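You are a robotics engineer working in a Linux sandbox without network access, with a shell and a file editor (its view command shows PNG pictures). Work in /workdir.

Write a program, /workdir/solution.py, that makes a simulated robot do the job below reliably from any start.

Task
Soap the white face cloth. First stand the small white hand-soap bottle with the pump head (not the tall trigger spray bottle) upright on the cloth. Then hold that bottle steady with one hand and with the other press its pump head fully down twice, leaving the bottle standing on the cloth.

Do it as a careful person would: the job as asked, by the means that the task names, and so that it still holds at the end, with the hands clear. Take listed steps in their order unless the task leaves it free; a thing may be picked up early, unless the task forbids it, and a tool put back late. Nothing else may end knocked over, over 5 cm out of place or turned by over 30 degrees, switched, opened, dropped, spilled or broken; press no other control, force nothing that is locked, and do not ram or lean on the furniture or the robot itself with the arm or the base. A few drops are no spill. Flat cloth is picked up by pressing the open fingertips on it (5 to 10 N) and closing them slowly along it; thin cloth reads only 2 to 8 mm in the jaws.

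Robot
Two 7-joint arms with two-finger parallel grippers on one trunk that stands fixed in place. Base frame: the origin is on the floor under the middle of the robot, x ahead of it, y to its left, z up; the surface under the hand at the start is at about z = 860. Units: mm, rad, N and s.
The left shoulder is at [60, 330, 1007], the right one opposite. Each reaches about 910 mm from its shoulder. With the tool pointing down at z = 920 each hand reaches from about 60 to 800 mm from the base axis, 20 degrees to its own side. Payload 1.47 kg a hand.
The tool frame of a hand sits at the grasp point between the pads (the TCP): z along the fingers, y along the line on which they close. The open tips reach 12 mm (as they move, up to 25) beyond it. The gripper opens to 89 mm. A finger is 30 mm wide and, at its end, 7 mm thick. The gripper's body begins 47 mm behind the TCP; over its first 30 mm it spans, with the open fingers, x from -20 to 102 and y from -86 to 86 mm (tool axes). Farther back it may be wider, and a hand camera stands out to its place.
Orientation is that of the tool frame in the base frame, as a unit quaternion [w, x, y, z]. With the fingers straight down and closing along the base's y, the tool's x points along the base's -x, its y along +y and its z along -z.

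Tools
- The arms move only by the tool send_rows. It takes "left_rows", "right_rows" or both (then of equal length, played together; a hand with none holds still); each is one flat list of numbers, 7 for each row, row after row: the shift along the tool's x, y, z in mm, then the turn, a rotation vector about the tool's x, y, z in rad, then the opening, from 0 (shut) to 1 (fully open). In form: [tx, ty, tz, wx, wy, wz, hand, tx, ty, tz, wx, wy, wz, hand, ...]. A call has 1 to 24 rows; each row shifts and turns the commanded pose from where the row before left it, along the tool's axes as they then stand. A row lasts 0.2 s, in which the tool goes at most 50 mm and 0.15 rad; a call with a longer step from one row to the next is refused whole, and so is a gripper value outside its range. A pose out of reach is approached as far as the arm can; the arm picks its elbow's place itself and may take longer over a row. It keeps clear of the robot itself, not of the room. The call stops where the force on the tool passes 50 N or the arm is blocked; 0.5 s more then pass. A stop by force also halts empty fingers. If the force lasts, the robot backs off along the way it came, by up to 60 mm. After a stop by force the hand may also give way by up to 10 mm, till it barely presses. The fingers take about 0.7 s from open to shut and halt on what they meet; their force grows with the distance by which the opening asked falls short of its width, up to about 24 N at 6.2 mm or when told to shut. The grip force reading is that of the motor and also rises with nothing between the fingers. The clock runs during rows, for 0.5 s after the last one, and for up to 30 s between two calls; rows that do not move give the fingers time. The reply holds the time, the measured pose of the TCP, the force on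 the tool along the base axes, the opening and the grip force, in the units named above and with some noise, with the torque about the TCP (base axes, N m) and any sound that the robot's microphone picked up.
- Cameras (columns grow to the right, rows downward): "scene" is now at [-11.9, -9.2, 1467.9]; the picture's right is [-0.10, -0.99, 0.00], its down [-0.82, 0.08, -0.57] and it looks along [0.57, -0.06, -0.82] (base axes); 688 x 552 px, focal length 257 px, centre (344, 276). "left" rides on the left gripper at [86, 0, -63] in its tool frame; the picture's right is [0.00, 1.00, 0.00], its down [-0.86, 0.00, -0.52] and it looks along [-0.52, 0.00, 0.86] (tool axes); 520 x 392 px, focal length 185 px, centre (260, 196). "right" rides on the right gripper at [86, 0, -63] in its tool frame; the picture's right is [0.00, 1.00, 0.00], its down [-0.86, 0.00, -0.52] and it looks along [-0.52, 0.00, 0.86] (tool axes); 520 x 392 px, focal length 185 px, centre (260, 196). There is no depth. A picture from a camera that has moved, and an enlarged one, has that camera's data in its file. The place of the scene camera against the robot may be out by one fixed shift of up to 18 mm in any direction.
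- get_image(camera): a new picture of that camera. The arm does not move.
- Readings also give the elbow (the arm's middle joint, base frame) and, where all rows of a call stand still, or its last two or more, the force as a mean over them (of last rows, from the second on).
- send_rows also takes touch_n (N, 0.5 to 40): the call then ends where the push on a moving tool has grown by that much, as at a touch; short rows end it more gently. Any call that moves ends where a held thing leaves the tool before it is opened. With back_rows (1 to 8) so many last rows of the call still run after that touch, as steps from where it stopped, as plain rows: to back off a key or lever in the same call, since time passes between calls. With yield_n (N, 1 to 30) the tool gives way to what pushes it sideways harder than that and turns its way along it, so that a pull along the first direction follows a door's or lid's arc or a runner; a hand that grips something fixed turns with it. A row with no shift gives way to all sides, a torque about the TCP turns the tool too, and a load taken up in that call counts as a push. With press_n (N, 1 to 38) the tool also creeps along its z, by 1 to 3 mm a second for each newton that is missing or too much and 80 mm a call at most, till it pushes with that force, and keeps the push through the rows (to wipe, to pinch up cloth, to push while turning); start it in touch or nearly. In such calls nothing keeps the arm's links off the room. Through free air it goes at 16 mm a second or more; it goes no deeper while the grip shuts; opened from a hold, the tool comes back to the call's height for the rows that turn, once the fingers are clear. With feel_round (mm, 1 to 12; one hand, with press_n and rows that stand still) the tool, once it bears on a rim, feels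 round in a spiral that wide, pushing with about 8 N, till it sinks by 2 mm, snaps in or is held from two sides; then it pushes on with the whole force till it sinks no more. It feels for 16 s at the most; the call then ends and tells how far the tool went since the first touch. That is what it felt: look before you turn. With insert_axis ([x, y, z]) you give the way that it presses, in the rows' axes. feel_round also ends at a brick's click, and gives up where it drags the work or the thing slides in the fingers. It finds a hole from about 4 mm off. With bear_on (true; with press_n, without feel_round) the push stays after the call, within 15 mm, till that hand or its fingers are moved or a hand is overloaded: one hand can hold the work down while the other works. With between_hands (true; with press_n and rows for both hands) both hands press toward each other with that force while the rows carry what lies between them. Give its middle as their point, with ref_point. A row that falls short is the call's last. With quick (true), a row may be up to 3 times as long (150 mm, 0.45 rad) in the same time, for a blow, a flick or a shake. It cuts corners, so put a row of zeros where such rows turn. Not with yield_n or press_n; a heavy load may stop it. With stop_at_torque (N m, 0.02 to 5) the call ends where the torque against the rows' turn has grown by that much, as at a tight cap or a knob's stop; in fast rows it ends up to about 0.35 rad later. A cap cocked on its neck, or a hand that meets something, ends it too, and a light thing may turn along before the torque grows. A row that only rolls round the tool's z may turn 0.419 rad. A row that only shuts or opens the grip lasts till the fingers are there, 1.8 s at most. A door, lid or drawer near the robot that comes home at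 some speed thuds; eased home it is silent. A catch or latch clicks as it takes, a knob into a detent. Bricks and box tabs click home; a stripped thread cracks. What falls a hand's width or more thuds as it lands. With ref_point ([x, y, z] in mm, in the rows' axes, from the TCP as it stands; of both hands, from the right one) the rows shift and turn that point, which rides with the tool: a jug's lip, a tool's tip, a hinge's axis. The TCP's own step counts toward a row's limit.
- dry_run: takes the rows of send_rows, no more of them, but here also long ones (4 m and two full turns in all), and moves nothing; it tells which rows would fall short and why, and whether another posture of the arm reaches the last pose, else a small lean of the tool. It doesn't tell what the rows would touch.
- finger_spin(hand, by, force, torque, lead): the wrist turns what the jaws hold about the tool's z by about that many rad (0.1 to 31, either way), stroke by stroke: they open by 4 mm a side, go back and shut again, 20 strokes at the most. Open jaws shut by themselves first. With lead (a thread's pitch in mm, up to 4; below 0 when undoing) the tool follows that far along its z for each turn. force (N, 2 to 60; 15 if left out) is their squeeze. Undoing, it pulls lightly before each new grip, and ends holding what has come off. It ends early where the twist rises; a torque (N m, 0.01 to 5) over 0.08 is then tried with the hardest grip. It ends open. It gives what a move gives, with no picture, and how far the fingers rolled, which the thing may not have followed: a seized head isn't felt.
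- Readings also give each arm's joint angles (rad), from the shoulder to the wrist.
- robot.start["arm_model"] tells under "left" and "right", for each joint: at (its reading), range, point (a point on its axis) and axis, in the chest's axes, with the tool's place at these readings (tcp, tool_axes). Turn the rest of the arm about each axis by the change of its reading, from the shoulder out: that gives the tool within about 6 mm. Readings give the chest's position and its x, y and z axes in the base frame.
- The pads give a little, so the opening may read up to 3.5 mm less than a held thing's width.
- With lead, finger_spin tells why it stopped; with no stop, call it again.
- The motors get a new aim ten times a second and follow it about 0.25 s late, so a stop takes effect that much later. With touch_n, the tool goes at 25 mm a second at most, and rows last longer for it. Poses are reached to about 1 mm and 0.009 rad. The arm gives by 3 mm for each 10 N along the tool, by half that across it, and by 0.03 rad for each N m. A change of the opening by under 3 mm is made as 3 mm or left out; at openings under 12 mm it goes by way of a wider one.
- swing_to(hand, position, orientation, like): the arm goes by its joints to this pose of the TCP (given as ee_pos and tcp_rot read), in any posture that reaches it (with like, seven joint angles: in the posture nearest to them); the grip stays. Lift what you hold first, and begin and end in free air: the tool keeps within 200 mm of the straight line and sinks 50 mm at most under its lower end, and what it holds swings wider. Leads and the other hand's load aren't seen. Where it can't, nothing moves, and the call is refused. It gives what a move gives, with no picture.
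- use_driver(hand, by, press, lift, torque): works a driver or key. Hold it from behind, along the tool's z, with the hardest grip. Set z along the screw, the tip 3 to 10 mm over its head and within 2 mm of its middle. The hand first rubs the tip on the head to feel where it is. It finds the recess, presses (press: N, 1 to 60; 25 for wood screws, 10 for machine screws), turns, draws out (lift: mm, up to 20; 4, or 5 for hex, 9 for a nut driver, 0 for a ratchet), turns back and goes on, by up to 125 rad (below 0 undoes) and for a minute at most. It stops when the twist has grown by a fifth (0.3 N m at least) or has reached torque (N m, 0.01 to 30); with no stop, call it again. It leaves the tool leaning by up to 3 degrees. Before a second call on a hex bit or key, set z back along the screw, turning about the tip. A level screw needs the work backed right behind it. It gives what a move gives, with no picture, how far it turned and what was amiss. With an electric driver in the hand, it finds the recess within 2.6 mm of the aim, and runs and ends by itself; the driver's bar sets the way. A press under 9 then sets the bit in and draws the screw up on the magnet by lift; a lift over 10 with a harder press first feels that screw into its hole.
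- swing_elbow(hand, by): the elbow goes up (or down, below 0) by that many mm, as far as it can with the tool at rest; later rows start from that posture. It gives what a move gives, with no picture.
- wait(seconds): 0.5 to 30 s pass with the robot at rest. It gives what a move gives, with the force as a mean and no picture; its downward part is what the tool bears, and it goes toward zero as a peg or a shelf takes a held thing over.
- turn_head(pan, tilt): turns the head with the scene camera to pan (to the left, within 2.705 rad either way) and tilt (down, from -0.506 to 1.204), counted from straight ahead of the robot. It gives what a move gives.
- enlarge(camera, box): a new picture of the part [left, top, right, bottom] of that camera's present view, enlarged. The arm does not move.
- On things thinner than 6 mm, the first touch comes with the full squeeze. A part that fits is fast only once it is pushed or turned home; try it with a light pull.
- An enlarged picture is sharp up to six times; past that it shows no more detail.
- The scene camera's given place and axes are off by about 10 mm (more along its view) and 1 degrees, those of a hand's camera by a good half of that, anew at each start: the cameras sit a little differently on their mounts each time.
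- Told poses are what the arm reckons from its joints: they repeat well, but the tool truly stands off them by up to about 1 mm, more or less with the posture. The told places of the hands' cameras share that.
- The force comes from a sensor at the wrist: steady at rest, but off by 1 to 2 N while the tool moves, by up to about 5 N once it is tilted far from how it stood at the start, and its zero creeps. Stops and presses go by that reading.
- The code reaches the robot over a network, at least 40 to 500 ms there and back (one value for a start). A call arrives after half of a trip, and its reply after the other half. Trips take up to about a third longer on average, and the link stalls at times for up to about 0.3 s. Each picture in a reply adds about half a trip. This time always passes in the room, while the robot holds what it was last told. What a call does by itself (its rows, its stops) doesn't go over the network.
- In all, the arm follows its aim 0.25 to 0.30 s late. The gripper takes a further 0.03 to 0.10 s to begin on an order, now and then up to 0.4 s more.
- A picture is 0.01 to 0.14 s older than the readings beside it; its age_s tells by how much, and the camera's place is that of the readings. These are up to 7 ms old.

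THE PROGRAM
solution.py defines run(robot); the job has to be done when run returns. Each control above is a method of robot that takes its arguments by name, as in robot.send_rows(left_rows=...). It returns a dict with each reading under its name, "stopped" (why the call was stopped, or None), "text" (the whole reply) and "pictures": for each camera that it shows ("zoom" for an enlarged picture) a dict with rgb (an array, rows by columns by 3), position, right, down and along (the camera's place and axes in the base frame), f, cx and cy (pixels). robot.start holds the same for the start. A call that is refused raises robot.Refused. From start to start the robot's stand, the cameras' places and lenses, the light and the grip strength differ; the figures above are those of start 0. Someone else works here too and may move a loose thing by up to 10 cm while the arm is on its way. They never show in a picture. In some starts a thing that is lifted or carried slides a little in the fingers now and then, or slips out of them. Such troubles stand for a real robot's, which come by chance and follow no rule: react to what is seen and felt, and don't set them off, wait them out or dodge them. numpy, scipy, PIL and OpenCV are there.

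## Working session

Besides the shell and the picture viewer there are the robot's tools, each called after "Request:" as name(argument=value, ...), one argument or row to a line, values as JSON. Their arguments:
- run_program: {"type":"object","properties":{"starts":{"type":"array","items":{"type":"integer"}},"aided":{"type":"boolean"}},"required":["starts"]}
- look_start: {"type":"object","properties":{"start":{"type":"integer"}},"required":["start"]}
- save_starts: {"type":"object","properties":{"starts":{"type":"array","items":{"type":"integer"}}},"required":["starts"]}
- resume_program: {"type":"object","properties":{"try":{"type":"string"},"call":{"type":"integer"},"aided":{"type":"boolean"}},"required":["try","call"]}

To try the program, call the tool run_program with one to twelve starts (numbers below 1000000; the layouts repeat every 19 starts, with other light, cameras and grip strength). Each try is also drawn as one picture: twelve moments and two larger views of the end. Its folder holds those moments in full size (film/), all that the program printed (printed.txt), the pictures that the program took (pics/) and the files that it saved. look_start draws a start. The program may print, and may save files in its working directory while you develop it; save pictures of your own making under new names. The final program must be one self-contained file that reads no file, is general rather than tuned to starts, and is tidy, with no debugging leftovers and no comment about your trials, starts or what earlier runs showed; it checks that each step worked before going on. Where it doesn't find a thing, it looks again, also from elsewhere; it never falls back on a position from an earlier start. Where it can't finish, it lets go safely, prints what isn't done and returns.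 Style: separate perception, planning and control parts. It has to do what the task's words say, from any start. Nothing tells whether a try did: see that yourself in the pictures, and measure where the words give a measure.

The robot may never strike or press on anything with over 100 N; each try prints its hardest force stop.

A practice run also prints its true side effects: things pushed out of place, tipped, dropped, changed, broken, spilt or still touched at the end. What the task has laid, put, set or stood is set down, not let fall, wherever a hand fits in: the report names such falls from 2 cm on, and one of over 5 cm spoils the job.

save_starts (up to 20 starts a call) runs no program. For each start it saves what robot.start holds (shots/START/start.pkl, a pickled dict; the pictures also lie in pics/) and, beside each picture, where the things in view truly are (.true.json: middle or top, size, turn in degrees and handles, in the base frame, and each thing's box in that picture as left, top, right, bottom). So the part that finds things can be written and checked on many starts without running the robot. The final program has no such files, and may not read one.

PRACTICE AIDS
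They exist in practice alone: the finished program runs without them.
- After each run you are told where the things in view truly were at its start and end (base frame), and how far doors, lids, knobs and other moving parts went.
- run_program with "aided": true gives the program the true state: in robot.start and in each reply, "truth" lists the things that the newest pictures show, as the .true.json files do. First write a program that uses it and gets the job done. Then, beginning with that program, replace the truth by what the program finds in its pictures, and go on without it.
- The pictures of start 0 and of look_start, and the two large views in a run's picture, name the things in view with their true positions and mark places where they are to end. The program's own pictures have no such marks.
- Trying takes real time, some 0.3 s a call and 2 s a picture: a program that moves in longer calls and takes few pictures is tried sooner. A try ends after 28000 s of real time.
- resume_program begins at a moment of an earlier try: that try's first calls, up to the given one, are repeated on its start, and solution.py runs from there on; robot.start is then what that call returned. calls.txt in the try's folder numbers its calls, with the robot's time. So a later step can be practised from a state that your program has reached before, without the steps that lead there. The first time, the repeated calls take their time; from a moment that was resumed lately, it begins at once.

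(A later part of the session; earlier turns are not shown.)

Request:
run_program(
  starts=[5,2,9,10,11,12,13,14,15,16,17,18],
  aided=true,
)

```text
start 5: the program ran to its end; ended at 90 s after 66 calls; force stops 0; side effects: none; picture: runs/006_start5/film.png
truly, at the start (base frame, mm): hand soap bottle middle [698.0, -173.0, 924.0], turned -117.0 degrees; face cloth middle [383.0, -82.0, 863.0], its own corners [[290.0, 15.0, 863.0], [284.0, -169.0, 864.0], [470.0, -176.0, 863.0], [475.0, 8.0, 863.0]], 100% lying open; soap pump middle [697.0, -172.0, 1003.0], slid to -0.0 (shut 0.0, open 9.0); lighter button middle [547.0, 109.0, 884.0], slid to -0.0 (shut 0.0, open 5.0); candle lighter middle [549.0, 129.0, 870.0], turned 86.0 degrees; plastic scraper middle [544.0, -85.0, 867.0], turned -86.0 degrees; small dish middle [555.0, -245.0, 875.0], turned -90.0 degrees
truly, at the end (base frame, mm): hand soap bottle middle [386.0, -81.0, 928.0], turned 63.0 degrees; face cloth middle [383.0, -82.0, 863.0], its own corners [[290.0, 15.0, 863.0], [284.0, -169.0, 864.0], [470.0, -176.0, 863.0], [475.0, 8.0, 863.0]], 100% lying open; soap pump middle [388.0, -82.0, 1007.0], slid to -0.0 (shut 0.0, open 9.0); plastic scraper middle [544.0, -85.0, 867.0], turned -86.0 degrees; lighter safety slide middle [544.0, 59.0, 882.0], slid to 0.0 (shut 0.0, open 10.0); candle lighter middle [549.0, 129.0, 870.0], turned 86.0 degrees; lighter button middle [547.0, 109.0, 884.0], slid to -0.0 (shut 0.0, open 5.0); small dish middle [555.0, -245.0, 875.0], turned -90.0 degrees; mouthwash cap middle [715.0, -120.0, 970.0], turned -130.0 degrees; bath oil cap middle [689.0, -241.0, 975.0], turned -125.0 degrees; mouthwash bottle middle [715.0, -120.0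, 918.0], turned -130.0 degrees; candle lid middle [695.0, 75.0, 923.0], turned -90.0 degrees; bath oil bottle middle [689.0, -241.0, 919.0], turned -125.0 degrees; jar candle middle [695.0, 75.0, 893.0], turned -90.0 degrees; candle snuffer middle [613.0, 240.0, 877.0], turned 88.0 degrees
truly, parts that move: soap pump slides from 0 (shut) to 9 (open) mm: -0 at the start, -0 to -0 on the way, -0 at the end; lighter button slides from 0 (shut) to 5 (open) mm: -0 at the start, -0 to -0 on the way, -0 at the end; floss lid turns from 0 (shut) to 120 (open) degrees: -0 at the start, -0 to -0 on the way, -0 at the end; lighter safety slide slides from 0 (shut) to 10 (open) mm: 0 at the start, 0 to 0 on the way, 0 at the end; top vanity drawer slides from 0 (shut) to 615 (open) mm: 0 at the start, 0 to 0 on the way, 0 at the end

start 2: the program ran to its end; ended at 72 s after 49 calls; force stops 0; side effects: none; picture: runs/006_start2/film.png
truly, at the start (base frame, mm): hand soap bottle middle [698.0, -273.0, 924.0], turned -117.0 degrees; face cloth middle [383.0, -182.0, 863.0], its own corners [[290.0, -85.0, 863.0], [284.0, -269.0, 864.0], [470.0, -276.0, 863.0], [475.0, -92.0, 863.0]], 100% lying open; soap pump middle [697.0, -272.0, 1003.0], slid to -0.0 (shut 0.0, open 9.0); small dish middle [555.0, -345.0, 875.0], turned -90.0 degrees; lighter button middle [547.0, 9.0, 884.0], slid to -0.0 (shut 0.0, open 5.0); candle lighter middle [549.0, 29.0, 870.0], turned 86.0 degrees; bath oil cap middle [689.0, -341.0, 975.0], turned -125.0 degrees; plastic scraper middle [544.0, -185.0, 867.0], turned -86.0 degrees
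truly, at the end (base frame, mm): hand soap bottle middle [384.0, -184.0, 928.0], turned 53.0 degrees; face cloth middle [383.0, -182.0, 863.0], its own corners [[290.0, -85.0, 863.0], [284.0, -269.0, 864.0], [470.0, -276.0, 863.0], [475.0, -92.0, 863.0]], 100% lying open; soap pump middle [385.0, -185.0, 1007.0], slid to -0.0 (shut 0.0, open 9.0); plastic scraper middle [544.0, -185.0, 867.0], turned -86.0 degrees; lighter safety slide middle [544.0, -41.0, 882.0], slid to 0.0 (shut 0.0, open 10.0); candle lighter middle [549.0, 29.0, 870.0], turned 86.0 degrees; lighter button middle [547.0, 9.0, 884.0], slid to -0.0 (shut 0.0, open 5.0); small dish middle [555.0, -345.0, 875.0], turned -90.0 degrees; mouthwash cap middle [715.0, -220.0, 970.0], turned -130.0 degrees; bath oil cap middle [689.0, -341.0, 975.0], turned -125.0 degrees; mouthwash bottle middle [715.0, -220.0, 918.0], turned -130.0 degrees; candle lid middle [695.0, -25.0, 923.0], turned -90.0 degrees; bath oil bottle middle [689.0, -341.0, 919.0], turned -125.0 degrees; jar candle middle [695.0, -25.0, 893.0], turned -90.0 degrees; candle snuffer middle [613.0, 140.0, 877.0], turned 88.0 degrees
truly, parts that move: soap pump slides from 0 (shut) to 9 (open) mm: -0 at the start, -0 to -0 on the way, -0 at the end; lighter button slides from 0 (shut) to 5 (open) mm: -0 at the start, -0 to -0 on the way, -0 at the end; floss lid turns from 0 (shut) to 120 (open) degrees: -0 at the start, -0 to -0 on the way, -0 at the end; top vanity drawer slides from 0 (shut) to 615 (open) mm: 0 at the start, 0 to 0 on the way, 0 at the end; lighter safety slide slides from 0 (shut) to 10 (open) mm: 0 at the start, 0 to 0 on the way, 0 at the end

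start 9: the program ran to its end; ended at 79 s after 49 calls; force stops 0; side effects: none; picture: runs/006_start9/film.png
truly, at the start (base frame, mm): hand soap bottle middle [698.0, -273.0, 924.0], turned -117.0 degrees; face cloth middle [383.0, -182.0, 863.0], its own corners [[290.0, -85.0, 863.0], [284.0, -269.0, 864.0], [470.0, -276.0, 863.0], [475.0, -92.0, 863.0]], 100% lying open; soap pump middle [697.0, -272.0, 1003.0], slid to -0.0 (shut 0.0, open 9.0); hair dryer middle [616.0, -589.0, 883.0], turned -90.0 degrees; lighter button middle [547.0, 9.0, 884.0], slid to -0.0 (shut 0.0, open 5.0); hair dryer plug middle [600.0, -788.0, 1053.0], turned 180.0 degrees; candle lighter middle [549.0, 29.0, 870.0], turned 86.0 degrees; bath oil cap middle [689.0, -341.0, 975.0], turned -125.0 degrees; small dish middle [555.0, -345.0, 875.0], turned -90.0 degrees; plastic scraper middle [544.0, -185.0, 867.0], turned -86.0 degrees; candle snuffer middle [613.0, 140.0, 877.0], turned 88.0 degrees; bath oil bottle middle [689.0, -341.0, 919.0], turned -125.0 degrees; candle lid middle [695.0, -25.0, 923.0], turned -90.0 degrees
truly, at the end (base frame, mm): hand soap bottle middle [384.0, -182.0, 928.0], turned 59.0 degrees; face cloth middle [383.0, -182.0, 863.0], its own corners [[290.0, -85.0, 863.0], [284.0, -269.0, 864.0], [470.0, -276.0, 863.0], [475.0, -92.0, 863.0]], 100% lying open; soap pump middle [385.0, -182.0, 1007.0], slid to -0.0 (shut 0.0, open 9.0); plastic scraper middle [544.0, -185.0, 867.0], turned -86.0 degrees; lighter safety slide middle [544.0, -41.0, 882.0], slid to 0.0 (shut 0.0, open 10.0); candle lighter middle [549.0, 29.0, 870.0], turned 86.0 degrees; lighter button middle [547.0, 9.0, 884.0], slid to -0.0 (shut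 0.0, open 5.0); small dish middle [555.0, -345.0, 875.0], turned -90.0 degrees; mouthwash cap middle [715.0, -220.0, 970.0], turned -130.0 degrees; bath oil cap middle [689.0, -341.0, 975.0], turned -125.0 degrees; mouthwash bottle middle [715.0, -220.0, 918.0], turned -130.0 degrees; candle lid middle [695.0, -25.0, 923.0], turned -90.0 degrees; bath oil bottle middle [689.0, -341.0, 919.0], turned -125.0 degrees; jar candle middle [695.0, -25.0, 893.0], turned -90.0 degrees; candle snuffer middle [613.0, 140.0, 877.0], turned 88.0 degrees
truly, parts that move: soap pump slides from 0 (shut) to 9 (open) mm: -0 at the start, -0 to -0 on the way, -0 at the end; lighter button slides from 0 (shut) to 5 (open) mm: -0 at the start, -0 to -0 on the way, -0 at the end; floss lid turns from 0 (shut) to 120 (open) degrees: -0 at the start, -0 to -0 on the way, -0 at the end; lighter safety slide slides from 0 (shut) to 10 (open) mm: 0 at the start, 0 to 0 on the way, 0 at the end; top vanity drawer slides from 0 (shut) to 615 (open) mm: 0 at the start, 0 to 0 on the way, 0 at the end

start 10: the program ran to its end; ended at 82 s after 53 calls; force stops 0; side effects: none; picture: runs/006_start10/film.png
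truly, at the start (base frame, mm): hand soap bottle middle [748.0, -372.0, 924.0], turned -117.0 degrees; face cloth middle [433.0, -282.0, 863.0], its own corners [[340.0, -185.0, 863.0], [334.0, -369.0, 864.0], [520.0, -376.0, 863.0], [525.0, -192.0, 863.0]], 100% lying open; soap pump middle [747.0, -372.0, 1003.0], slid to -0.0 (shut 0.0, open 9.0); lighter button middle [597.0, -91.0, 884.0], slid to -0.0 (shut 0.0, open 5.0); candle lighter middle [599.0, -71.0, 870.0], turned 86.0 degrees; candle snuffer middle [663.0, 40.0, 877.0], turned 88.0 degrees; small dish middle [605.0, -445.0, 875.0], turned -90.0 degrees; candle lid middle [745.0, -125.0, 923.0], turned -90.0 degrees; plastic scraper middle [594.0, -285.0, 867.0], turned -86.0 degrees
truly, at the end (base frame, mm): hand soap bottle middle [431.0, -283.0, 928.0], turned 59.0 degrees; face cloth middle [433.0, -282.0, 863.0], its own corners [[340.0, -185.0, 863.0], [334.0, -369.0, 864.0], [520.0, -376.0, 863.0], [525.0, -192.0, 863.0]], 100% lying open; soap pump middle [433.0, -284.0, 1007.0], slid to -0.0 (shut 0.0, open 9.0); plastic scraper middle [594.0, -285.0, 867.0], turned -86.0 degrees; lighter safety slide middle [594.0, -141.0, 882.0], slid to 0.0 (shut 0.0, open 10.0); candle lighter middle [599.0, -71.0, 870.0], turned 86.0 degrees; lighter button middle [597.0, -91.0, 884.0], slid to -0.0 (shut 0.0, open 5.0); small dish middle [605.0, -445.0, 875.0], turned -90.0 degrees; mouthwash cap middle [765.0, -320.0, 970.0], turned -130.0 degrees; bath oil cap middle [739.0, -441.0, 975.0], turned -125.0 degrees; mouthwash bottle middle [765.0, -320.0, 918.0], turned -130.0 degrees; candle lid middle [745.0, -125.0, 923.0], turned -90.0 degrees; bath oil bottle middle [739.0, -441.0, 919.0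], turned -125.0 degrees; jar candle middle [745.0, -125.0, 893.0], turned -90.0 degrees; candle snuffer middle [663.0, 40.0, 877.0], turned 88.0 degrees
truly, parts that move: soap pump slides from 0 (shut) to 9 (open) mm: -0 at the start, -0 to -0 on the way, -0 at the end; lighter button slides from 0 (shut) to 5 (open) mm: -0 at the start, -0 to -0 on the way, -0 at the end; floss lid turns from 0 (shut) to 120 (open) degrees: -0 at the start, -0 to -0 on the way, -0 at the end; lighter safety slide slides from 0 (shut) to 10 (open) mm: 0 at the start, 0 to 0 on the way, 0 at the end; top vanity drawer slides from 0 (shut) to 615 (open) mm: 0 at the start, 0 to 0 on the way, 0 at the end

start 11: the program ran to its end; ended at 87 s after 51 calls; force stops 0; side effects: none; picture: runs/006_start11/film.png
truly, at the start (base frame, mm): hand soap bottle middle [648.0, -323.0, 924.0], turned -117.0 degrees; face cloth middle [333.0, -232.0, 863.0], its own corners [[240.0, -135.0, 863.0], [234.0, -319.0, 864.0], [420.0, -326.0, 863.0], [425.0, -142.0, 863.0]], 100% lying open; soap pump middle [647.0, -322.0, 1003.0], slid to -0.0 (shut 0.0, open 9.0); lighter button middle [497.0, -41.0, 884.0], slid to -0.0 (shut 0.0, open 5.0); candle lighter middle [499.0, -21.0, 870.0], turned 86.0 degrees; plastic scraper middle [494.0, -235.0, 867.0], turned -86.0 degrees; small dish middle [505.0, -395.0, 875.0], turned -90.0 degrees; candle snuffer middle [563.0, 90.0, 877.0], turned 88.0 degrees; bath oil cap middle [639.0, -391.0, 975.0], turned -125.0 degrees; candle lid middle [645.0, -75.0, 923.0], turned -90.0 degrees; mouthwash cap middle [665.0, -270.0, 970.0], turned -130.0 degrees; jar candle middle [645.0, -75.0, 893.0], turned -90.0 degrees
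truly, at the end (base frame, mm): hand soap bottle middle [335.0, -231.0, 928.0], turned 53.0 degrees; face cloth middle [333.0, -232.0, 863.0], its own corners [[240.0, -135.0, 863.0], [234.0, -319.0, 864.0], [420.0, -326.0, 863.0], [425.0, -142.0, 863.0]], 100% lying open; soap pump middle [337.0, -232.0, 1007.0], slid to -0.0 (shut 0.0, open 9.0); plastic scraper middle [494.0, -235.0, 867.0], turned -86.0 degrees; lighter safety slide middle [494.0, -91.0, 882.0], slid to 0.0 (shut 0.0, open 10.0); candle lighter middle [499.0, -21.0, 870.0], turned 86.0 degrees; lighter button middle [497.0, -41.0, 884.0], slid to -0.0 (shut 0.0, open 5.0); mouthwash cap middle [665.0, -270.0, 970.0], turned -130.0 degrees; bath oil cap middle [639.0, -391.0, 975.0], turned -125.0 degrees; mouthwash bottle middle [665.0, -270.0, 918.0], turned -130.0 degrees; candle lid middle [645.0, -75.0, 923.0], turned -90.0 degrees; bath oil bottle middle [639.0, -391.0, 919.0], turned -125.0 degrees; jar candle middle [645.0, -75.0, 893.0], turned -90.0 degrees; candle snuffer middle [563.0, 90.0, 877.0], turned 88.0 degrees
truly, parts that move: soap pump slides from 0 (shut) to 9 (open) mm: -0 at the start, -0 to -0 on the way, -0 at the end; lighter button slides from 0 (shut) to 5 (open) mm: -0 at the start, -0 to -0 on the way, -0 at the end; floss lid turns from 0 (shut) to 120 (open) degrees: -0 at the start, -0 to -0 on the way, -0 at the end; top vanity drawer slides from 0 (shut) to 615 (open) mm: 0 at the start, 0 to 0 on the way, 0 at the end; lighter safety slide slides from 0 (shut) to 10 (open) mm: 0 at the start, 0 to 0 on the way, 0 at the end

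start 12: the program ran to its end; ended at 63 s after 49 calls; force stops 0; side effects: none; picture: runs/006_start12/film.png
truly, at the start (base frame, mm): hand soap bottle middle [698.0, -173.0, 924.0], turned -117.0 degrees; face cloth middle [383.0, -82.0, 863.0], its own corners [[290.0, 15.0, 863.0], [284.0, -169.0, 864.0], [470.0, -176.0, 863.0], [475.0, 8.0, 863.0]], 100% lying open; soap pump middle [697.0, -172.0, 1003.0], slid to -0.0 (shut 0.0, open 9.0); small dish middle [555.0, -245.0, 875.0], turned -90.0 degrees; lighter button middle [547.0, 109.0, 884.0], slid to -0.0 (shut 0.0, open 5.0); candle lighter middle [549.0, 129.0, 870.0], turned 86.0 degrees; bath oil cap middle [689.0, -241.0, 975.0], turned -125.0 degrees; plastic scraper middle [544.0, -85.0, 867.0], turned -86.0 degrees
truly, at the end (base frame, mm): hand soap bottle middle [385.0, -83.0, 928.0], turned 66.0 degrees; face cloth middle [383.0, -82.0, 863.0], its own corners [[290.0, 15.0, 863.0], [284.0, -169.0, 864.0], [470.0, -176.0, 863.0], [475.0, 8.0, 863.0]], 100% lying open; soap pump middle [387.0, -83.0, 1007.0], slid to -0.0 (shut 0.0, open 9.0); plastic scraper middle [544.0, -85.0, 867.0], turned -86.0 degrees; lighter safety slide middle [544.0, 59.0, 882.0], slid to 0.0 (shut 0.0, open 10.0); candle lighter middle [549.0, 129.0, 870.0], turned 86.0 degrees; lighter button middle [547.0, 109.0, 884.0], slid to -0.0 (shut 0.0, open 5.0); small dish middle [555.0, -245.0, 875.0], turned -90.0 degrees; mouthwash cap middle [715.0, -120.0, 970.0], turned -130.0 degrees; bath oil cap middle [689.0, -241.0, 975.0], turned -125.0 degrees; mouthwash bottle middle [715.0, -120.0, 918.0], turned -130.0 degrees; candle lid middle [695.0, 75.0, 923.0], turned -90.0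 degrees; bath oil bottle middle [689.0, -241.0, 919.0], turned -125.0 degrees; jar candle middle [695.0, 75.0, 893.0], turned -90.0 degrees; candle snuffer middle [613.0, 240.0, 877.0], turned 88.0 degrees
truly, parts that move: soap pump slides from 0 (shut) to 9 (open) mm: -0 at the start, -0 to -0 on the way, -0 at the end; lighter button slides from 0 (shut) to 5 (open) mm: -0 at the start, -0 to -0 on the way, -0 at the end; floss lid turns from 0 (shut) to 120 (open) degrees: -0 at the start, -0 to -0 on the way, -0 at the end; lighter safety slide slides from 0 (shut) to 10 (open) mm: 0 at the start, 0 to 0 on the way, 0 at the end; top vanity drawer slides from 0 (shut) to 615 (open) mm: 0 at the start, 0 to 0 on the way, 0 at the end

start 13: the program ran to its end; ended at 112 s after 97 calls; force stops 0; side effects: scraper was pushed out of place; picture: runs/006_start13/film.png
truly, at the start (base frame, mm): hand soap bottle middle [748.0, -223.0, 924.0], turned -117.0 degrees; face cloth middle [433.0, -132.0, 863.0], its own corners [[340.0, -35.0, 863.0], [334.0, -219.0, 864.0], [520.0, -226.0, 863.0], [525.0, -42.0, 863.0]], 100% lying open; soap pump middle [747.0, -222.0, 1003.0], slid to -0.0 (shut 0.0, open 9.0); lighter button middle [597.0, 59.0, 884.0], slid to -0.0 (shut 0.0, open 5.0); candle lighter middle [599.0, 78.0, 870.0], turned 86.0 degrees; candle snuffer middle [663.0, 190.0, 877.0], turned 88.0 degrees; plastic scraper middle [594.0, -135.0, 867.0], turned -86.0 degrees
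truly, at the end (base frame, mm): hand soap bottle middle [571.0, -172.0, 924.0], turned 62.0 degrees; face cloth middle [433.0, -132.0, 863.0], its own corners [[340.0, -35.0, 863.0], [334.0, -219.0, 864.0], [519.0, -226.0, 863.0], [525.0, -42.0, 863.0]], 100% lying open; soap pump middle [573.0, -173.0, 1003.0], slid to -0.0 (shut 0.0, open 9.0); plastic scraper middle [540.0, -108.0, 871.0], turned -140.0 degrees; lighter safety slide middle [594.0, 9.0, 882.0], slid to 0.0 (shut 0.0, open 10.0); small dish middle [605.0, -295.0, 875.0], turned -90.0 degrees; mouthwash cap middle [765.0, -170.0, 970.0], turned -130.0 degrees; candle lighter middle [599.0, 78.0, 870.0], turned 86.0 degrees; bath oil cap middle [739.0, -291.0, 975.0], turned -125.0 degrees; lighter button middle [597.0, 59.0, 884.0], slid to -0.0 (shut 0.0, open 5.0); mouthwash bottle middle [765.0, -170.0, 918.0], turned -130.0 degrees; bath oil bottle middle [739.0, -291.0, 919.0], turned -125.0 degrees; candle lid middle [745.0, 25.0, 923.0], turned -90.0 degrees; jar candle middle [745.0, 25.0, 893.0], turned -90.0 degrees; floss lid middle [847.0, -135.0, 906.0], turned to -0.0 degrees (shut 0.0, open 120.0); face wash tube middle [872.0, -229.0, 935.0], turned 119.0 degrees
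truly, parts that move: soap pump slides from 0 (shut) to 9 (open) mm: -0 at the start, -0 to -0 on the way, -0 at the end; lighter button slides from 0 (shut) to 5 (open) mm: -0 at the start, -0 to -0 on the way, -0 at the end; floss lid turns from 0 (shut) to 120 (open) degrees: -0 at the start, -0 to -0 on the way, -0 at the end; lighter safety slide slides from 0 (shut) to 10 (open) mm: 0 at the start, 0 to 0 on the way, 0 at the end; top vanity drawer slides from 0 (shut) to 615 (open) mm: 0 at the start, 0 to 0 on the way, 0 at the end

start 14: the program ran to its end; ended at 71 s after 51 calls; force stops 0; side effects: none; picture: runs/006_start14/film.png
truly, at the start (base frame, mm): hand soap bottle middle [698.0, -273.0, 924.0], turned -117.0 degrees; face cloth middle [383.0, -182.0, 863.0], its own corners [[290.0, -85.0, 863.0], [284.0, -269.0, 864.0], [470.0, -276.0, 863.0], [475.0, -92.0, 863.0]], 100% lying open; soap pump middle [697.0, -272.0, 1003.0], slid to -0.0 (shut 0.0, open 9.0); lighter button middle [547.0, 9.0, 884.0], slid to -0.0 (shut 0.0, open 5.0); candle lighter middle [549.0, 29.0, 870.0], turned 86.0 degrees; plastic scraper middle [544.0, -185.0, 867.0], turned -86.0 degrees; candle snuffer middle [613.0, 140.0, 877.0], turned 88.0 degrees; candle lid middle [695.0, -25.0, 923.0], turned -90.0 degrees; small dish middle [555.0, -345.0, 875.0], turned -90.0 degrees
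truly, at the end (base frame, mm): hand soap bottle middle [387.0, -181.0, 928.0], turned 56.0 degrees; face cloth middle [383.0, -182.0, 863.0], its own corners [[290.0, -85.0, 863.0], [284.0, -269.0, 864.0], [470.0, -276.0, 863.0], [475.0, -92.0, 863.0]], 100% lying open; soap pump middle [389.0, -182.0, 1007.0], slid to -0.0 (shut 0.0, open 9.0); plastic scraper middle [544.0, -185.0, 867.0], turned -86.0 degrees; lighter safety slide middle [544.0, -41.0, 882.0], slid to 0.0 (shut 0.0, open 10.0); candle lighter middle [549.0, 29.0, 870.0], turned 86.0 degrees; lighter button middle [547.0, 9.0, 884.0], slid to -0.0 (shut 0.0, open 5.0); small dish middle [555.0, -345.0, 875.0], turned -90.0 degrees; mouthwash cap middle [715.0, -220.0, 970.0], turned -130.0 degrees; bath oil cap middle [689.0, -341.0, 975.0], turned -125.0 degrees; mouthwash bottle middle [715.0, -220.0, 918.0], turned -130.0 degrees; candle lid middle [695.0, -25.0, 923.0], turned -90.0 degrees; bath oil bottle middle [689.0, -341.0, 919.0], turned -125.0 degrees; jar candle middle [695.0, -25.0, 893.0], turned -90.0 degrees; candle snuffer middle [613.0, 140.0, 877.0], turned 88.0 degrees
truly, parts that move: soap pump slides from 0 (shut) to 9 (open) mm: -0 at the start, -0 to -0 on the way, -0 at the end; lighter button slides from 0 (shut) to 5 (open) mm: -0 at the start, -0 to -0 on the way, -0 at the end; floss lid turns from 0 (shut) to 120 (open) degrees: -0 at the start, -0 to -0 on the way, -0 at the end; top vanity drawer slides from 0 (shut) to 615 (open) mm: 0 at the start, 0 to 0 on the way, 0 at the end; lighter safety slide slides from 0 (shut) to 10 (open) mm: 0 at the start, 0 to 0 on the way, 0 at the end

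start 15: the program ran to its end; ended at 70 s after 51 calls; force stops 0; side effects: none; picture: runs/006_start15/film.png
truly, at the start (base frame, mm): hand soap bottle middle [748.0, -372.0, 924.0], turned -117.0 degrees; face cloth middle [433.0, -282.0, 863.0], its own corners [[340.0, -185.0, 863.0], [334.0, -369.0, 864.0], [520.0, -376.0, 863.0], [525.0, -192.0, 863.0]], 100% lying open; soap pump middle [747.0, -372.0, 1003.0], slid to -0.0 (shut 0.0, open 9.0); lighter button middle [597.0, -91.0, 884.0], slid to -0.0 (shut 0.0, open 5.0); candle lighter middle [599.0, -71.0, 870.0], turned 86.0 degrees
truly, at the end (base frame, mm): hand soap bottle middle [436.0, -282.0, 928.0], turned 57.0 degrees; face cloth middle [433.0, -282.0, 863.0], its own corners [[340.0, -185.0, 863.0], [334.0, -369.0, 864.0], [520.0, -376.0, 863.0], [525.0, -192.0, 863.0]], 100% lying open; soap pump middle [438.0, -282.0, 1007.0], slid to -0.0 (shut 0.0, open 9.0); plastic scraper middle [594.0, -285.0, 867.0], turned -86.0 degrees; lighter safety slide middle [594.0, -141.0, 882.0], slid to 0.0 (shut 0.0, open 10.0); candle lighter middle [599.0, -71.0, 870.0], turned 86.0 degrees; lighter button middle [597.0, -91.0, 884.0], slid to -0.0 (shut 0.0, open 5.0); small dish middle [605.0, -445.0, 875.0], turned -90.0 degrees; mouthwash cap middle [765.0, -320.0, 970.0], turned -130.0 degrees; bath oil cap middle [739.0, -441.0, 975.0], turned -125.0 degrees; mouthwash bottle middle [765.0, -320.0, 918.0], turned -130.0 degrees; candle lid middle [745.0, -125.0, 923.0], turned -90.0 degrees; bath oil bottle middle [739.0, -441.0, 919.0], turned -125.0 degrees; jar candle middle [745.0, -125.0, 893.0], turned -90.0 degrees; candle snuffer middle [663.0, 40.0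, 877.0], turned 88.0 degrees
truly, parts that move: soap pump slides from 0 (shut) to 9 (open) mm: -0 at the start, -0 to -0 on the way, -0 at the end; lighter button slides from 0 (shut) to 5 (open) mm: -0 at the start, -0 to -0 on the way, -0 at the end; floss lid turns from 0 (shut) to 120 (open) degrees: -0 at the start, -0 to -0 on the way, -0 at the end; top vanity drawer slides from 0 (shut) to 615 (open) mm: 0 at the start, 0 to 0 on the way, 0 at the end; lighter safety slide slides from 0 (shut) to 10 (open) mm: 0 at the start, 0 to 0 on the way, 0 at the end

start 16: the program ran to its end; ended at 65 s after 49 calls; force stops 0; side effects: none; picture: runs/006_start16/film.png
truly, at the start (base frame, mm): hand soap bottle middle [648.0, -323.0, 924.0], turned -117.0 degrees; face cloth middle [333.0, -232.0, 863.0], its own corners [[240.0, -135.0, 863.0], [234.0, -319.0, 864.0], [420.0, -326.0, 863.0], [425.0, -142.0, 863.0]], 100% lying open; soap pump middle [647.0, -322.0, 1003.0], slid to -0.0 (shut 0.0, open 9.0); lighter button middle [497.0, -41.0, 884.0], slid to -0.0 (shut 0.0, open 5.0); candle lighter middle [499.0, -21.0, 870.0], turned 86.0 degrees; plastic scraper middle [494.0, -235.0, 867.0], turned -86.0 degrees; candle snuffer middle [563.0, 90.0, 877.0], turned 88.0 degrees; candle lid middle [645.0, -75.0, 923.0], turned -90.0 degrees; jar candle middle [645.0, -75.0, 893.0], turned -90.0 degrees
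truly, at the end (base frame, mm): hand soap bottle middle [333.0, -230.0, 928.0], turned 54.0 degrees; face cloth middle [333.0, -232.0, 863.0], its own corners [[240.0, -135.0, 863.0], [234.0, -319.0, 864.0], [420.0, -326.0, 863.0], [425.0, -142.0, 863.0]], 100% lying open; soap pump middle [335.0, -232.0, 1007.0], slid to -0.0 (shut 0.0, open 9.0); plastic scraper middle [494.0, -235.0, 867.0], turned -86.0 degrees; lighter safety slide middle [494.0, -91.0, 882.0], slid to 0.0 (shut 0.0, open 10.0); candle lighter middle [499.0, -21.0, 870.0], turned 86.0 degrees; lighter button middle [497.0, -41.0, 884.0], slid to -0.0 (shut 0.0, open 5.0); small dish middle [505.0, -395.0, 875.0], turned -90.0 degrees; mouthwash cap middle [665.0, -270.0, 970.0], turned -130.0 degrees; bath oil cap middle [639.0, -391.0, 975.0], turned -125.0 degrees; mouthwash bottle middle [665.0, -270.0, 918.0], turned -130.0 degrees; candle lid middle [645.0, -75.0, 923.0], turned -90.0 degrees; bath oil bottle middle [639.0, -391.0, 919.0], turned -125.0 degrees; jar candle middle [645.0, -75.0, 893.0], turned -90.0 degrees; candle snuffer middle [563.0, 90.0, 877.0], turned 88.0 degrees
truly, parts that move: soap pump slides from 0 (shut) to 9 (open) mm: -0 at the start, -0 to -0 on the way, -0 at the end; lighter button slides from 0 (shut) to 5 (open) mm: -0 at the start, -0 to -0 on the way, -0 at the end; floss lid turns from 0 (shut) to 120 (open) degrees: -0 at the start, -0 to -0 on the way, -0 at the end; top vanity drawer slides from 0 (shut) to 615 (open) mm: 0 at the start, 0 to 0 on the way, 0 at the end; lighter safety slide slides from 0 (shut) to 10 (open) mm: 0 at the start, 0 to 0 on the way, 0 at the end

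start 17: the program ran to its end; ended at 76 s after 62 calls; force stops 0; side effects: none; picture: runs/006_start17/film.png
truly, at the start (base frame, mm): hand soap bottle middle [698.0, -173.0, 924.0], turned -117.0 degrees; face cloth middle [383.0, -82.0, 863.0], its own corners [[290.0, 15.0, 863.0], [284.0, -169.0, 864.0], [470.0, -176.0, 863.0], [475.0, 8.0, 863.0]], 100% lying open; soap pump middle [697.0, -172.0, 1003.0], slid to -0.0 (shut 0.0, open 9.0); lighter button middle [547.0, 109.0, 884.0], slid to -0.0 (shut 0.0, open 5.0); candle lighter middle [549.0, 129.0, 870.0], turned 86.0 degrees; candle lid middle [695.0, 75.0, 923.0], turned -90.0 degrees; plastic scraper middle [544.0, -85.0, 867.0], turned -86.0 degrees; mouthwash cap middle [715.0, -120.0, 970.0], turned -130.0 degrees; jar candle middle [695.0, 75.0, 893.0], turned -90.0 degrees; candle snuffer middle [613.0, 240.0, 877.0], turned 88.0 degrees; spray bottle trigger middle [785.0, 310.0, 1085.0], turned to -0.0 degrees (shut 0.0, open 20.0); tealight holder middle [700.0, 185.0, 873.0], turned -90.0 degrees; mouthwash bottle middle [715.0, -120.0, 918.0], turned -130.0 degrees; bath oil cap middle [689.0, -241.0, 975.0], turned -125.0 degrees
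truly, at the end (base frame, mm): hand soap bottle middle [383.0, -81.0, 928.0], turned 59.0 degrees; face cloth middle [383.0, -82.0, 863.0], its own corners [[290.0, 15.0, 863.0], [284.0, -169.0, 864.0], [470.0, -176.0, 863.0], [475.0, 8.0, 863.0]], 100% lying open; soap pump middle [382.0, -81.0, 1007.0], slid to -0.0 (shut 0.0, open 9.0); plastic scraper middle [544.0, -85.0, 867.0], turned -86.0 degrees; lighter safety slide middle [544.0, 59.0, 882.0], slid to 0.0 (shut 0.0, open 10.0); candle lighter middle [549.0, 129.0, 870.0], turned 86.0 degrees; lighter button middle [547.0, 109.0, 884.0], slid to -0.0 (shut 0.0, open 5.0); small dish middle [555.0, -245.0, 875.0], turned -90.0 degrees; mouthwash cap middle [715.0, -120.0, 970.0], turned -130.0 degrees; bath oil cap middle [689.0, -241.0, 975.0], turned -125.0 degrees; mouthwash bottle middle [715.0, -120.0, 918.0], turned -130.0 degrees; candle lid middle [695.0, 75.0, 923.0], turned -90.0 degrees; bath oil bottle middle [689.0, -241.0, 919.0], turned -125.0 degrees; jar candle middle [695.0, 75.0, 893.0], turned -90.0 degrees; candle snuffer middle [613.0, 240.0, 877.0], turned 88.0 degrees
truly, parts that move: soap pump slides from 0 (shut) to 9 (open) mm: -0 at the start, -0 to -0 on the way, -0 at the end; lighter button slides from 0 (shut) to 5 (open) mm: -0 at the start, -0 to -0 on the way, -0 at the end; spray bottle trigger turns from 0 (shut) to 20 (open) degrees: -0 at the start, -0 to -0 on the way, -0 at the end; floss lid turns from 0 (shut) to 120 (open) degrees: -0 at the start, -0 to -0 on the way, -0 at the end; lighter safety slide slides from 0 (shut) to 10 (open) mm: 0 at the start, 0 to 0 on the way, 0 at the end; top vanity drawer slides from 0 (shut) to 615 (open) mm: 0 at the start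, 0 to 0 on the way, 0 at the end

start 18: the program ran to its end; ended at 65 s after 49 calls; force stops 0; side effects: none; picture: runs/006_start18/film.png
truly, at the start (base frame, mm): hand soap bottle middle [748.0, -223.0, 924.0], turned -117.0 degrees; face cloth middle [433.0, -132.0, 863.0], its own corners [[340.0, -35.0, 863.0], [334.0, -219.0, 864.0], [520.0, -226.0, 863.0], [525.0, -42.0, 863.0]], 100% lying open; soap pump middle [747.0, -222.0, 1003.0], slid to -0.0 (shut 0.0, open 9.0); lighter button middle [597.0, 59.0, 884.0], slid to -0.0 (shut 0.0, open 5.0); candle lighter middle [599.0, 78.0, 870.0], turned 86.0 degrees; plastic scraper middle [594.0, -135.0, 867.0], turned -86.0 degrees; small dish middle [605.0, -295.0, 875.0], turned -90.0 degrees
truly, at the end (base frame, mm): hand soap bottle middle [431.0, -129.0, 928.0], turned 67.0 degrees; face cloth middle [433.0, -132.0, 863.0], its own corners [[340.0, -35.0, 863.0], [334.0, -219.0, 864.0], [520.0, -226.0, 863.0], [525.0, -42.0, 863.0]], 100% lying open; soap pump middle [433.0, -129.0, 1007.0], slid to -0.0 (shut 0.0, open 9.0); plastic scraper middle [594.0, -135.0, 867.0], turned -86.0 degrees; lighter safety slide middle [594.0, 9.0, 882.0], slid to 0.0 (shut 0.0, open 10.0); candle lighter middle [599.0, 78.0, 870.0], turned 86.0 degrees; lighter button middle [597.0, 59.0, 884.0], slid to -0.0 (shut 0.0, open 5.0); small dish middle [605.0, -295.0, 875.0], turned -90.0 degrees; mouthwash cap middle [765.0, -170.0, 970.0], turned -130.0 degrees; bath oil cap middle [739.0, -291.0, 975.0], turned -125.0 degrees; mouthwash bottle middle [765.0, -170.0, 918.0], turned -130.0 degrees; candle lid middle [745.0, 25.0, 923.0], turned -90.0 degrees; bath oil bottle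 middle [739.0, -291.0, 919.0], turned -125.0 degrees; jar candle middle [745.0, 25.0, 893.0], turned -90.0 degrees; candle snuffer middle [663.0, 190.0, 877.0], turned 88.0 degrees
truly, parts that move: soap pump slides from 0 (shut) to 9 (open) mm: -0 at the start, -0 to -0 on the way, -0 at the end; lighter button slides from 0 (shut) to 5 (open) mm: -0 at the start, -0 to -0 on the way, -0 at the end; floss lid turns from 0 (shut) to 120 (open) degrees: -0 at the start, -0 to -0 on the way, -0 at the end; lighter safety slide slides from 0 (shut) to 10 (open) mm: 0 at the start, 0 to 0 on the way, 0 at the end; top vanity drawer slides from 0 (shut) to 615 (open) mm: 0 at the start, 0 to 0 on the way, 0 at the end
```

```bash
cd /workdir; for i in 13 5 17; do echo "== $i"; grep -E "^S (gripped|c|setdown|opened|turn|down|over) " runs/006_start$i/log.txt | sed 's/\.0\([], ]\)/\1/g; s/^S //; s/plastic //' | cut -c1-170 | head -$([ $i = 13 ] && echo 42 || echo 12); done; for i in 2 9 10 11 12 14 15 16 18; do echo -n "$i: "; grep -E "^S (c|turn) " runs/006_start$i/log.txt | sed 's/.*slide \([-0-9]*\) .* w [0-9.]* \(stop\)\?.*/\1\2/' | tr '\n' ' '; grep -c MOVED runs/006_start$i/log.txt; done
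```

```text
== 13
gripped t 15 [748, -223, 924] -117 0 slide 0 F [0.3, 0.3, -0.1] w 23.6  
c t 15 [748, -223, 924] -117 0 slide 0 F [0.3, 0.3, -0.1] w 23.6  
c t 16.4 [748, -223, 924] -117 0 slide 0 F [0.3, 0.3, -0.4] w 23.6 stop 
c t 17.9 [748, -224, 924] -118 0 slide 0 F [0.1, 0.3, -0.2] w 23.6 stop 
c t 19.2 [749, -223, 929] -118 0 slide -0 F [0, 0.3, -2] w 23.6 stop 
c t 20.9 [748, -223, 952] -117 0 slide -0 F [0.1, 0.1, -2.3] w 23.6  
c t 23.5 [709, -212, 951] -117 1 slide -0 F [0.3, 0.3, -1.9] w 23.6  MOVED [('toothbrush', [940, -199, 950], [923, -199, 959])]
c t 26.1 [670, -201, 952] -118 0 slide 0 F [0.1, 0.3, -2.3] w 23.6  MOVED [('toothbrush', [940, -199, 950], [923, -199, 959])]
c t 28.4 [649, -194, 924] -117 0 slide 29 F [0.1, 0.5, -0.3] w 24.3 stop MOVED [('scraper', [594, -135, 867], [540, -108, 871]), ('toothbrush', [940, -199, 950], [923, -1
setdown t 30.2 [648, -194, 924] -117 0 slide 29 F [-0.6, 0.2, 1] w 23.9 stop MOVED [('scraper', [594, -135, 867], [540, -108, 871]), ('toothbrush', [940, -199, 950], [923
opened t 31.4 [648, -193, 924] -117 0 slide 29 F [0.2, 0.2, -0.2] w 44.1  MOVED [('scraper', [594, -135, 867], [540, -108, 871]), ('toothbrush', [940, -199, 950], [923, -
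gripped t 35 [648, -193, 924] -117 0 slide -0 F [0.1, 0.2, 0] w 23.6  MOVED [('scraper', [594, -135, 867], [540, -108, 871]), ('toothbrush', [940, -199, 950], [923, -199,
c t 35 [648, -193, 924] -117 0 slide -0 F [0.1, 0.2, 0] w 23.6  MOVED [('scraper', [594, -135, 867], [540, -108, 871]), ('toothbrush', [940, -199, 950], [923, -199, 959])
c t 36.5 [648, -193, 924] -117 0 slide -0 F [0, 0.2, -0.3] w 23.6 stop MOVED [('scraper', [594, -135, 867], [540, -108, 871]), ('toothbrush', [940, -199, 950], [923, -199
c t 37.7 [648, -194, 927] -117 0 slide 1 F [0.1, 0.2, -1.9] w 23.6 stop MOVED [('scraper', [594, -135, 867], [540, -108, 871]), ('toothbrush', [940, -199, 950], [923, -19
c t 40.6 [647, -193, 924] -119 0 slide 30 F [0.2, -0.2, -0.1] w 23.6 stop MOVED [('scraper', [594, -135, 867], [540, -108, 871]), ('toothbrush', [940, -199, 950], [923, -
setdown t 42.2 [646, -193, 924] -119 1 slide 30 F [-0.7, 0, 0.2] w 23.6 stop MOVED [('scraper', [594, -135, 867], [540, -108, 871]), ('toothbrush', [940, -199, 950], [923
opened t 44.1 [646, -193, 924] -119 0 slide 31 F [0.2, 0.3, -0.5] w 44.1  MOVED [('scraper', [594, -135, 867], [540, -108, 871]), ('toothbrush', [940, -199, 950], [923, -
gripped t 47.8 [646, -193, 924] -119 0 slide 1 F [0, -0.3, 0] w 23.6  MOVED [('scraper', [594, -135, 867], [540, -108, 871]), ('toothbrush', [940, -199, 950], [923, -199,
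c t 47.8 [646, -193, 924] -119 0 slide 1 F [0, -0.3, 0] w 23.6  MOVED [('scraper', [594, -135, 867], [540, -108, 871]), ('toothbrush', [940, -199, 950], [923, -199, 959])
c t 49.2 [646, -193, 924] -119 0 slide 1 F [-0.1, 0.3, -0.2] w 23.6 stop MOVED [('scraper', [594, -135, 867], [540, -108, 871]), ('toothbrush', [940, -199, 950], [923, -1
c t 50.8 [646, -194, 927] -119 0 slide 0 F [0.2, 0, -2.3] w 23.6 stop MOVED [('scraper', [594, -135, 867], [540, -108, 871]), ('toothbrush', [940, -199, 950], [923, -199,
c t 52.5 [645, -193, 951] -119 0 slide 1 F [-0.2, 0, -2.4] w 23.6  MOVED [('scraper', [594, -135, 867], [540, -108, 871]), ('toothbrush', [940, -199, 950], [923, -199, 95
c t 54.8 [622, -186, 924] -121 1 slide 29 F [0.1, 0.4, -0.2] w 24.3 stop MOVED [('scraper', [594, -135, 867], [540, -108, 871]), ('toothbrush', [940, -199, 950], [923, -1
setdown t 56.7 [621, -186, 924] -120 1 slide 29 F [-0.6, 0.1, 1.3] w 23.6 stop MOVED [('scraper', [594, -135, 867], [540, -108, 871]), ('toothbrush', [940, -199, 950], [9
opened t 57.8 [621, -186, 924] -120 0 slide 28 F [-0.1, 0.4, -0.3] w 44.1  MOVED [('scraper', [594, -135, 867], [540, -108, 871]), ('toothbrush', [940, -199, 950], [923, 
gripped t 61.7 [621, -186, 924] -120 0 slide 1 F [0.3, 0.4, -0.2] w 23.6  MOVED [('scraper', [594, -135, 867], [540, -108, 871]), ('toothbrush', [940, -199, 950], [923, -
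c t 61.7 [621, -186, 924] -120 0 slide 1 F [0.3, 0.4, -0.2] w 23.6  MOVED [('scraper', [594, -135, 867], [540, -108, 871]), ('toothbrush', [940, -199, 950], [923, -199, 9
c t 63.1 [621, -186, 924] -120 0 slide 1 F [0.3, 0.2, -0.5] w 23.6 stop MOVED [('scraper', [594, -135, 867], [540, -108, 871]), ('toothbrush', [940, -199, 950], [923, -19
c t 64.4 [621, -186, 926] -120 0 slide 1 F [0, 0.5, -2.1] w 23.6 stop MOVED [('scraper', [594, -135, 867], [540, -108, 871]), ('toothbrush', [940, -199, 950], [923, -199,
c t 66.7 [620, -187, 924] -122 0 slide 25 F [-0.2, -0.1, 0.1] w 24.3 stop MOVED [('scraper', [594, -135, 867], [540, -108, 871]), ('toothbrush', [940, -199, 950], [923, -
setdown t 68.2 [619, -186, 924] -122 1 slide 25 F [-0.6, -0.2, 0.8] w 23.6 stop MOVED [('scraper', [594, -135, 867], [540, -108, 871]), ('toothbrush', [940, -199, 950], [
opened t 69.4 [619, -187, 924] -122 0 slide 25 F [0.2, 0, -0.2] w 44.1  MOVED [('scraper', [594, -135, 867], [540, -108, 871]), ('toothbrush', [940, -199, 950], [923, -19
gripped t 73.2 [619, -187, 924] -122 0 slide 0 F [0.1, -0.2, -0.2] w 23.6  MOVED [('scraper', [594, -135, 867], [540, -108, 871]), ('toothbrush', [940, -199, 950], [923, 
c t 73.2 [619, -187, 924] -122 0 slide 0 F [0.1, -0.2, -0.2] w 23.6  MOVED [('scraper', [594, -135, 867], [540, -108, 871]), ('toothbrush', [940, -199, 950], [923, -199, 
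c t 74.7 [618, -187, 924] -123 0 slide 0 F [-0.6, 0.3, -0.1] w 23.6 stop MOVED [('scraper', [594, -135, 867], [540, -108, 871]), ('toothbrush', [940, -199, 950], [923, -1
c t 76.2 [618, -186, 927] -122 0 slide 0 F [0.2, 0.2, -2.2] w 23.6 stop MOVED [('scraper', [594, -135, 867], [540, -108, 871]), ('toothbrush', [940, -199, 950], [923, -19
c t 77.9 [619, -186, 952] -122 0 slide 0 F [-0.1, 0.2, -2.4] w 23.6  MOVED [('scraper', [594, -135, 867], [540, -108, 871]), ('toothbrush', [940, -199, 950], [923, -199, 
c t 80.2 [590, -178, 948] -124 1 slide 4 F [0.3, 0.3, -2.2] w 23.2 stop MOVED [('scraper', [594, -135, 867], [540, -108, 871]), ('toothbrush', [940, -199, 950], [923, -19
c t 82.5 [572, -171, 924] -123 0 slide 30 F [0.2, 0.5, -0.2] w 23.9 stop MOVED [('scraper', [594, -135, 867], [540, -108, 871]), ('toothbrush', [940, -199, 950], [923, -1
over t 82.5 [572, -171, 924] -123 0 slide 30 F [0.2, 0.5, -0.2] w 23.9 stop MOVED [('scraper', [594, -135, 867], [540, -108, 871]), ('toothbrush', [940, -199, 950], [923,
turn t 86.4 [572, -171, 940] 150 1 slide 32 F [-0.3, -0.3, -1.9] w 23.6  MOVED [('scraper', [594, -135, 867], [540, -108, 871]), ('toothbrush', [940, -199, 950], [923, -1
== 5
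gripped t 15.2 [698, -173, 924] -117 0 slide -1 F [-0.2, -0.5, 0.6] w 23.7  
c t 15.2 [698, -173, 924] -117 0 slide -1 F [-0.2, -0.5, 0.6] w 23.7  
c t 17 [698, -173, 924] -118 0 slide -1 F [-0.6, -0.5, 0.4] w 23.7 stop 
c t 18.6 [697, -173, 924] -118 0 slide -1 F [-0.9, -0.8, 0.4] w 23.7 stop 
c t 19.8 [697, -174, 924] -118 0 slide -1 F [-0.2, -0.8, 0.2] w 23.7 stop 
c t 21.2 [698, -173, 928] -118 0 slide -0 F [-0.5, -0.9, -1.3] w 23.7 stop 
c t 23.4 [698, -173, 952] -118 0 slide -1 F [-0.4, -0.7, -2.3] w 23.7  
c t 25.8 [660, -162, 952] -117 0 slide -1 F [-0.4, -0.8, -2] w 23.7  MOVED [('toothbrush', [890, -149, 950], [873, -149, 959])]
c t 27.3 [652, -161, 924] -120 1 slide 28 F [-0.5, -1.1, 0.1] w 24.4 stop MOVED [('toothbrush', [890, -149, 950], [873, -149, 959])]
setdown t 29.5 [652, -161, 924] -120 1 slide 28 F [-1.2, -1.5, 0.8] w 23.7 stop MOVED [('toothbrush', [890, -149, 950], [873, -149, 959])]
opened t 30.9 [651, -162, 924] -120 0 slide 28 F [-0.4, -0.9, -0.1] w 44  MOVED [('toothbrush', [890, -149, 950], [873, -149, 959])]
gripped t 35.1 [651, -162, 924] -120 0 slide 1 F [-0.2, -0.6, -0.1] w 23.7  MOVED [('toothbrush', [890, -149, 950], [873, -149, 959])]
== 17
gripped t 13.2 [698, -173, 924] -117 0 slide -1 F [0.2, 0.3, -0.1] w 23.7  
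c t 13.2 [698, -173, 924] -117 0 slide -1 F [0.2, 0.3, -0.1] w 23.7  
c t 14.4 [698, -173, 924] -117 0 slide -1 F [-0.3, -0.1, 0] w 23.7 stop 
c t 15.7 [699, -173, 924] -117 0 slide 0 F [-0.2, 0.2, -1.8] w 23.7 stop 
c t 17.5 [698, -173, 953] -117 0 slide -0 F [-0.1, -0.1, -1.8] w 23.7  
c t 19.9 [660, -162, 952] -117 0 slide -0 F [0, 0, -2.1] w 23.7  MOVED [('toothbrush', [890, -149, 950], [873, -149, 959])]
c t 22.5 [621, -151, 952] -117 0 slide -0 F [0, 0.1, -2.1] w 23.7  MOVED [('toothbrush', [890, -149, 950], [873, -149, 959])]
c t 23.6 [621, -153, 924] -121 1 slide 28 F [-0.3, -0.4, 0.5] w 24.4 stop MOVED [('toothbrush', [890, -149, 950], [873, -149, 959])]
setdown t 24.9 [620, -152, 924] -121 1 slide 28 F [-0.7, -0.2, 0.8] w 23.7 stop MOVED [('toothbrush', [890, -149, 950], [873, -149, 959])]
opened t 25.9 [619, -153, 924] -121 0 slide 28 F [0, 0.1, -0.1] w 43.9  MOVED [('toothbrush', [890, -149, 950], [873, -149, 959])]
gripped t 29.7 [619, -153, 924] -121 0 slide -0 F [0.1, -0.2, -0.1] w 23.7  MOVED [('toothbrush', [890, -149, 950], [873, -149, 959])]
c t 29.7 [619, -153, 924] -121 0 slide -0 F [0.1, -0.2, -0.1] w 23.7  MOVED [('toothbrush', [890, -149, 950], [873, -149, 959])]
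2: -0 -0stop 0stop 0 -0 0 -0 0 0 -0 -0 3 3 2 6 17
9: -1 -1stop -1stop -0 -1 -0 -1 -1 -0 -1 -1 -1 -1 -0 -1 17
10: 1 1stop 1stop 1stop 1stop 1stop 0 1 0 0 1 1 0 1 1 1 0 1 17
11: 1 1stop 1stop 1stop 1 1 1 -0 0 1 -0 1 0 0 1 1 17
12: -0 -0stop 0stop -0 0 0 -1 -0 0 -0 0 -0 0 0 -0 17
14: -0 0stop -0stop -0stop 2 2 2 3 2 3 3 4 4 4 4 5 17
15: 1 1stop 1stop 1stop 1 1 2 1 1 1 2 2 1 2 1 3 17
16: 0 -0stop 0stop 0 -0 0 -0 0 0 -0 -0 -0 0 1 1 17
18: 0 -0stop 0stop 0 -0 -0 0 -1 -0 -1 -0 0 -1 -1 -1 17
```

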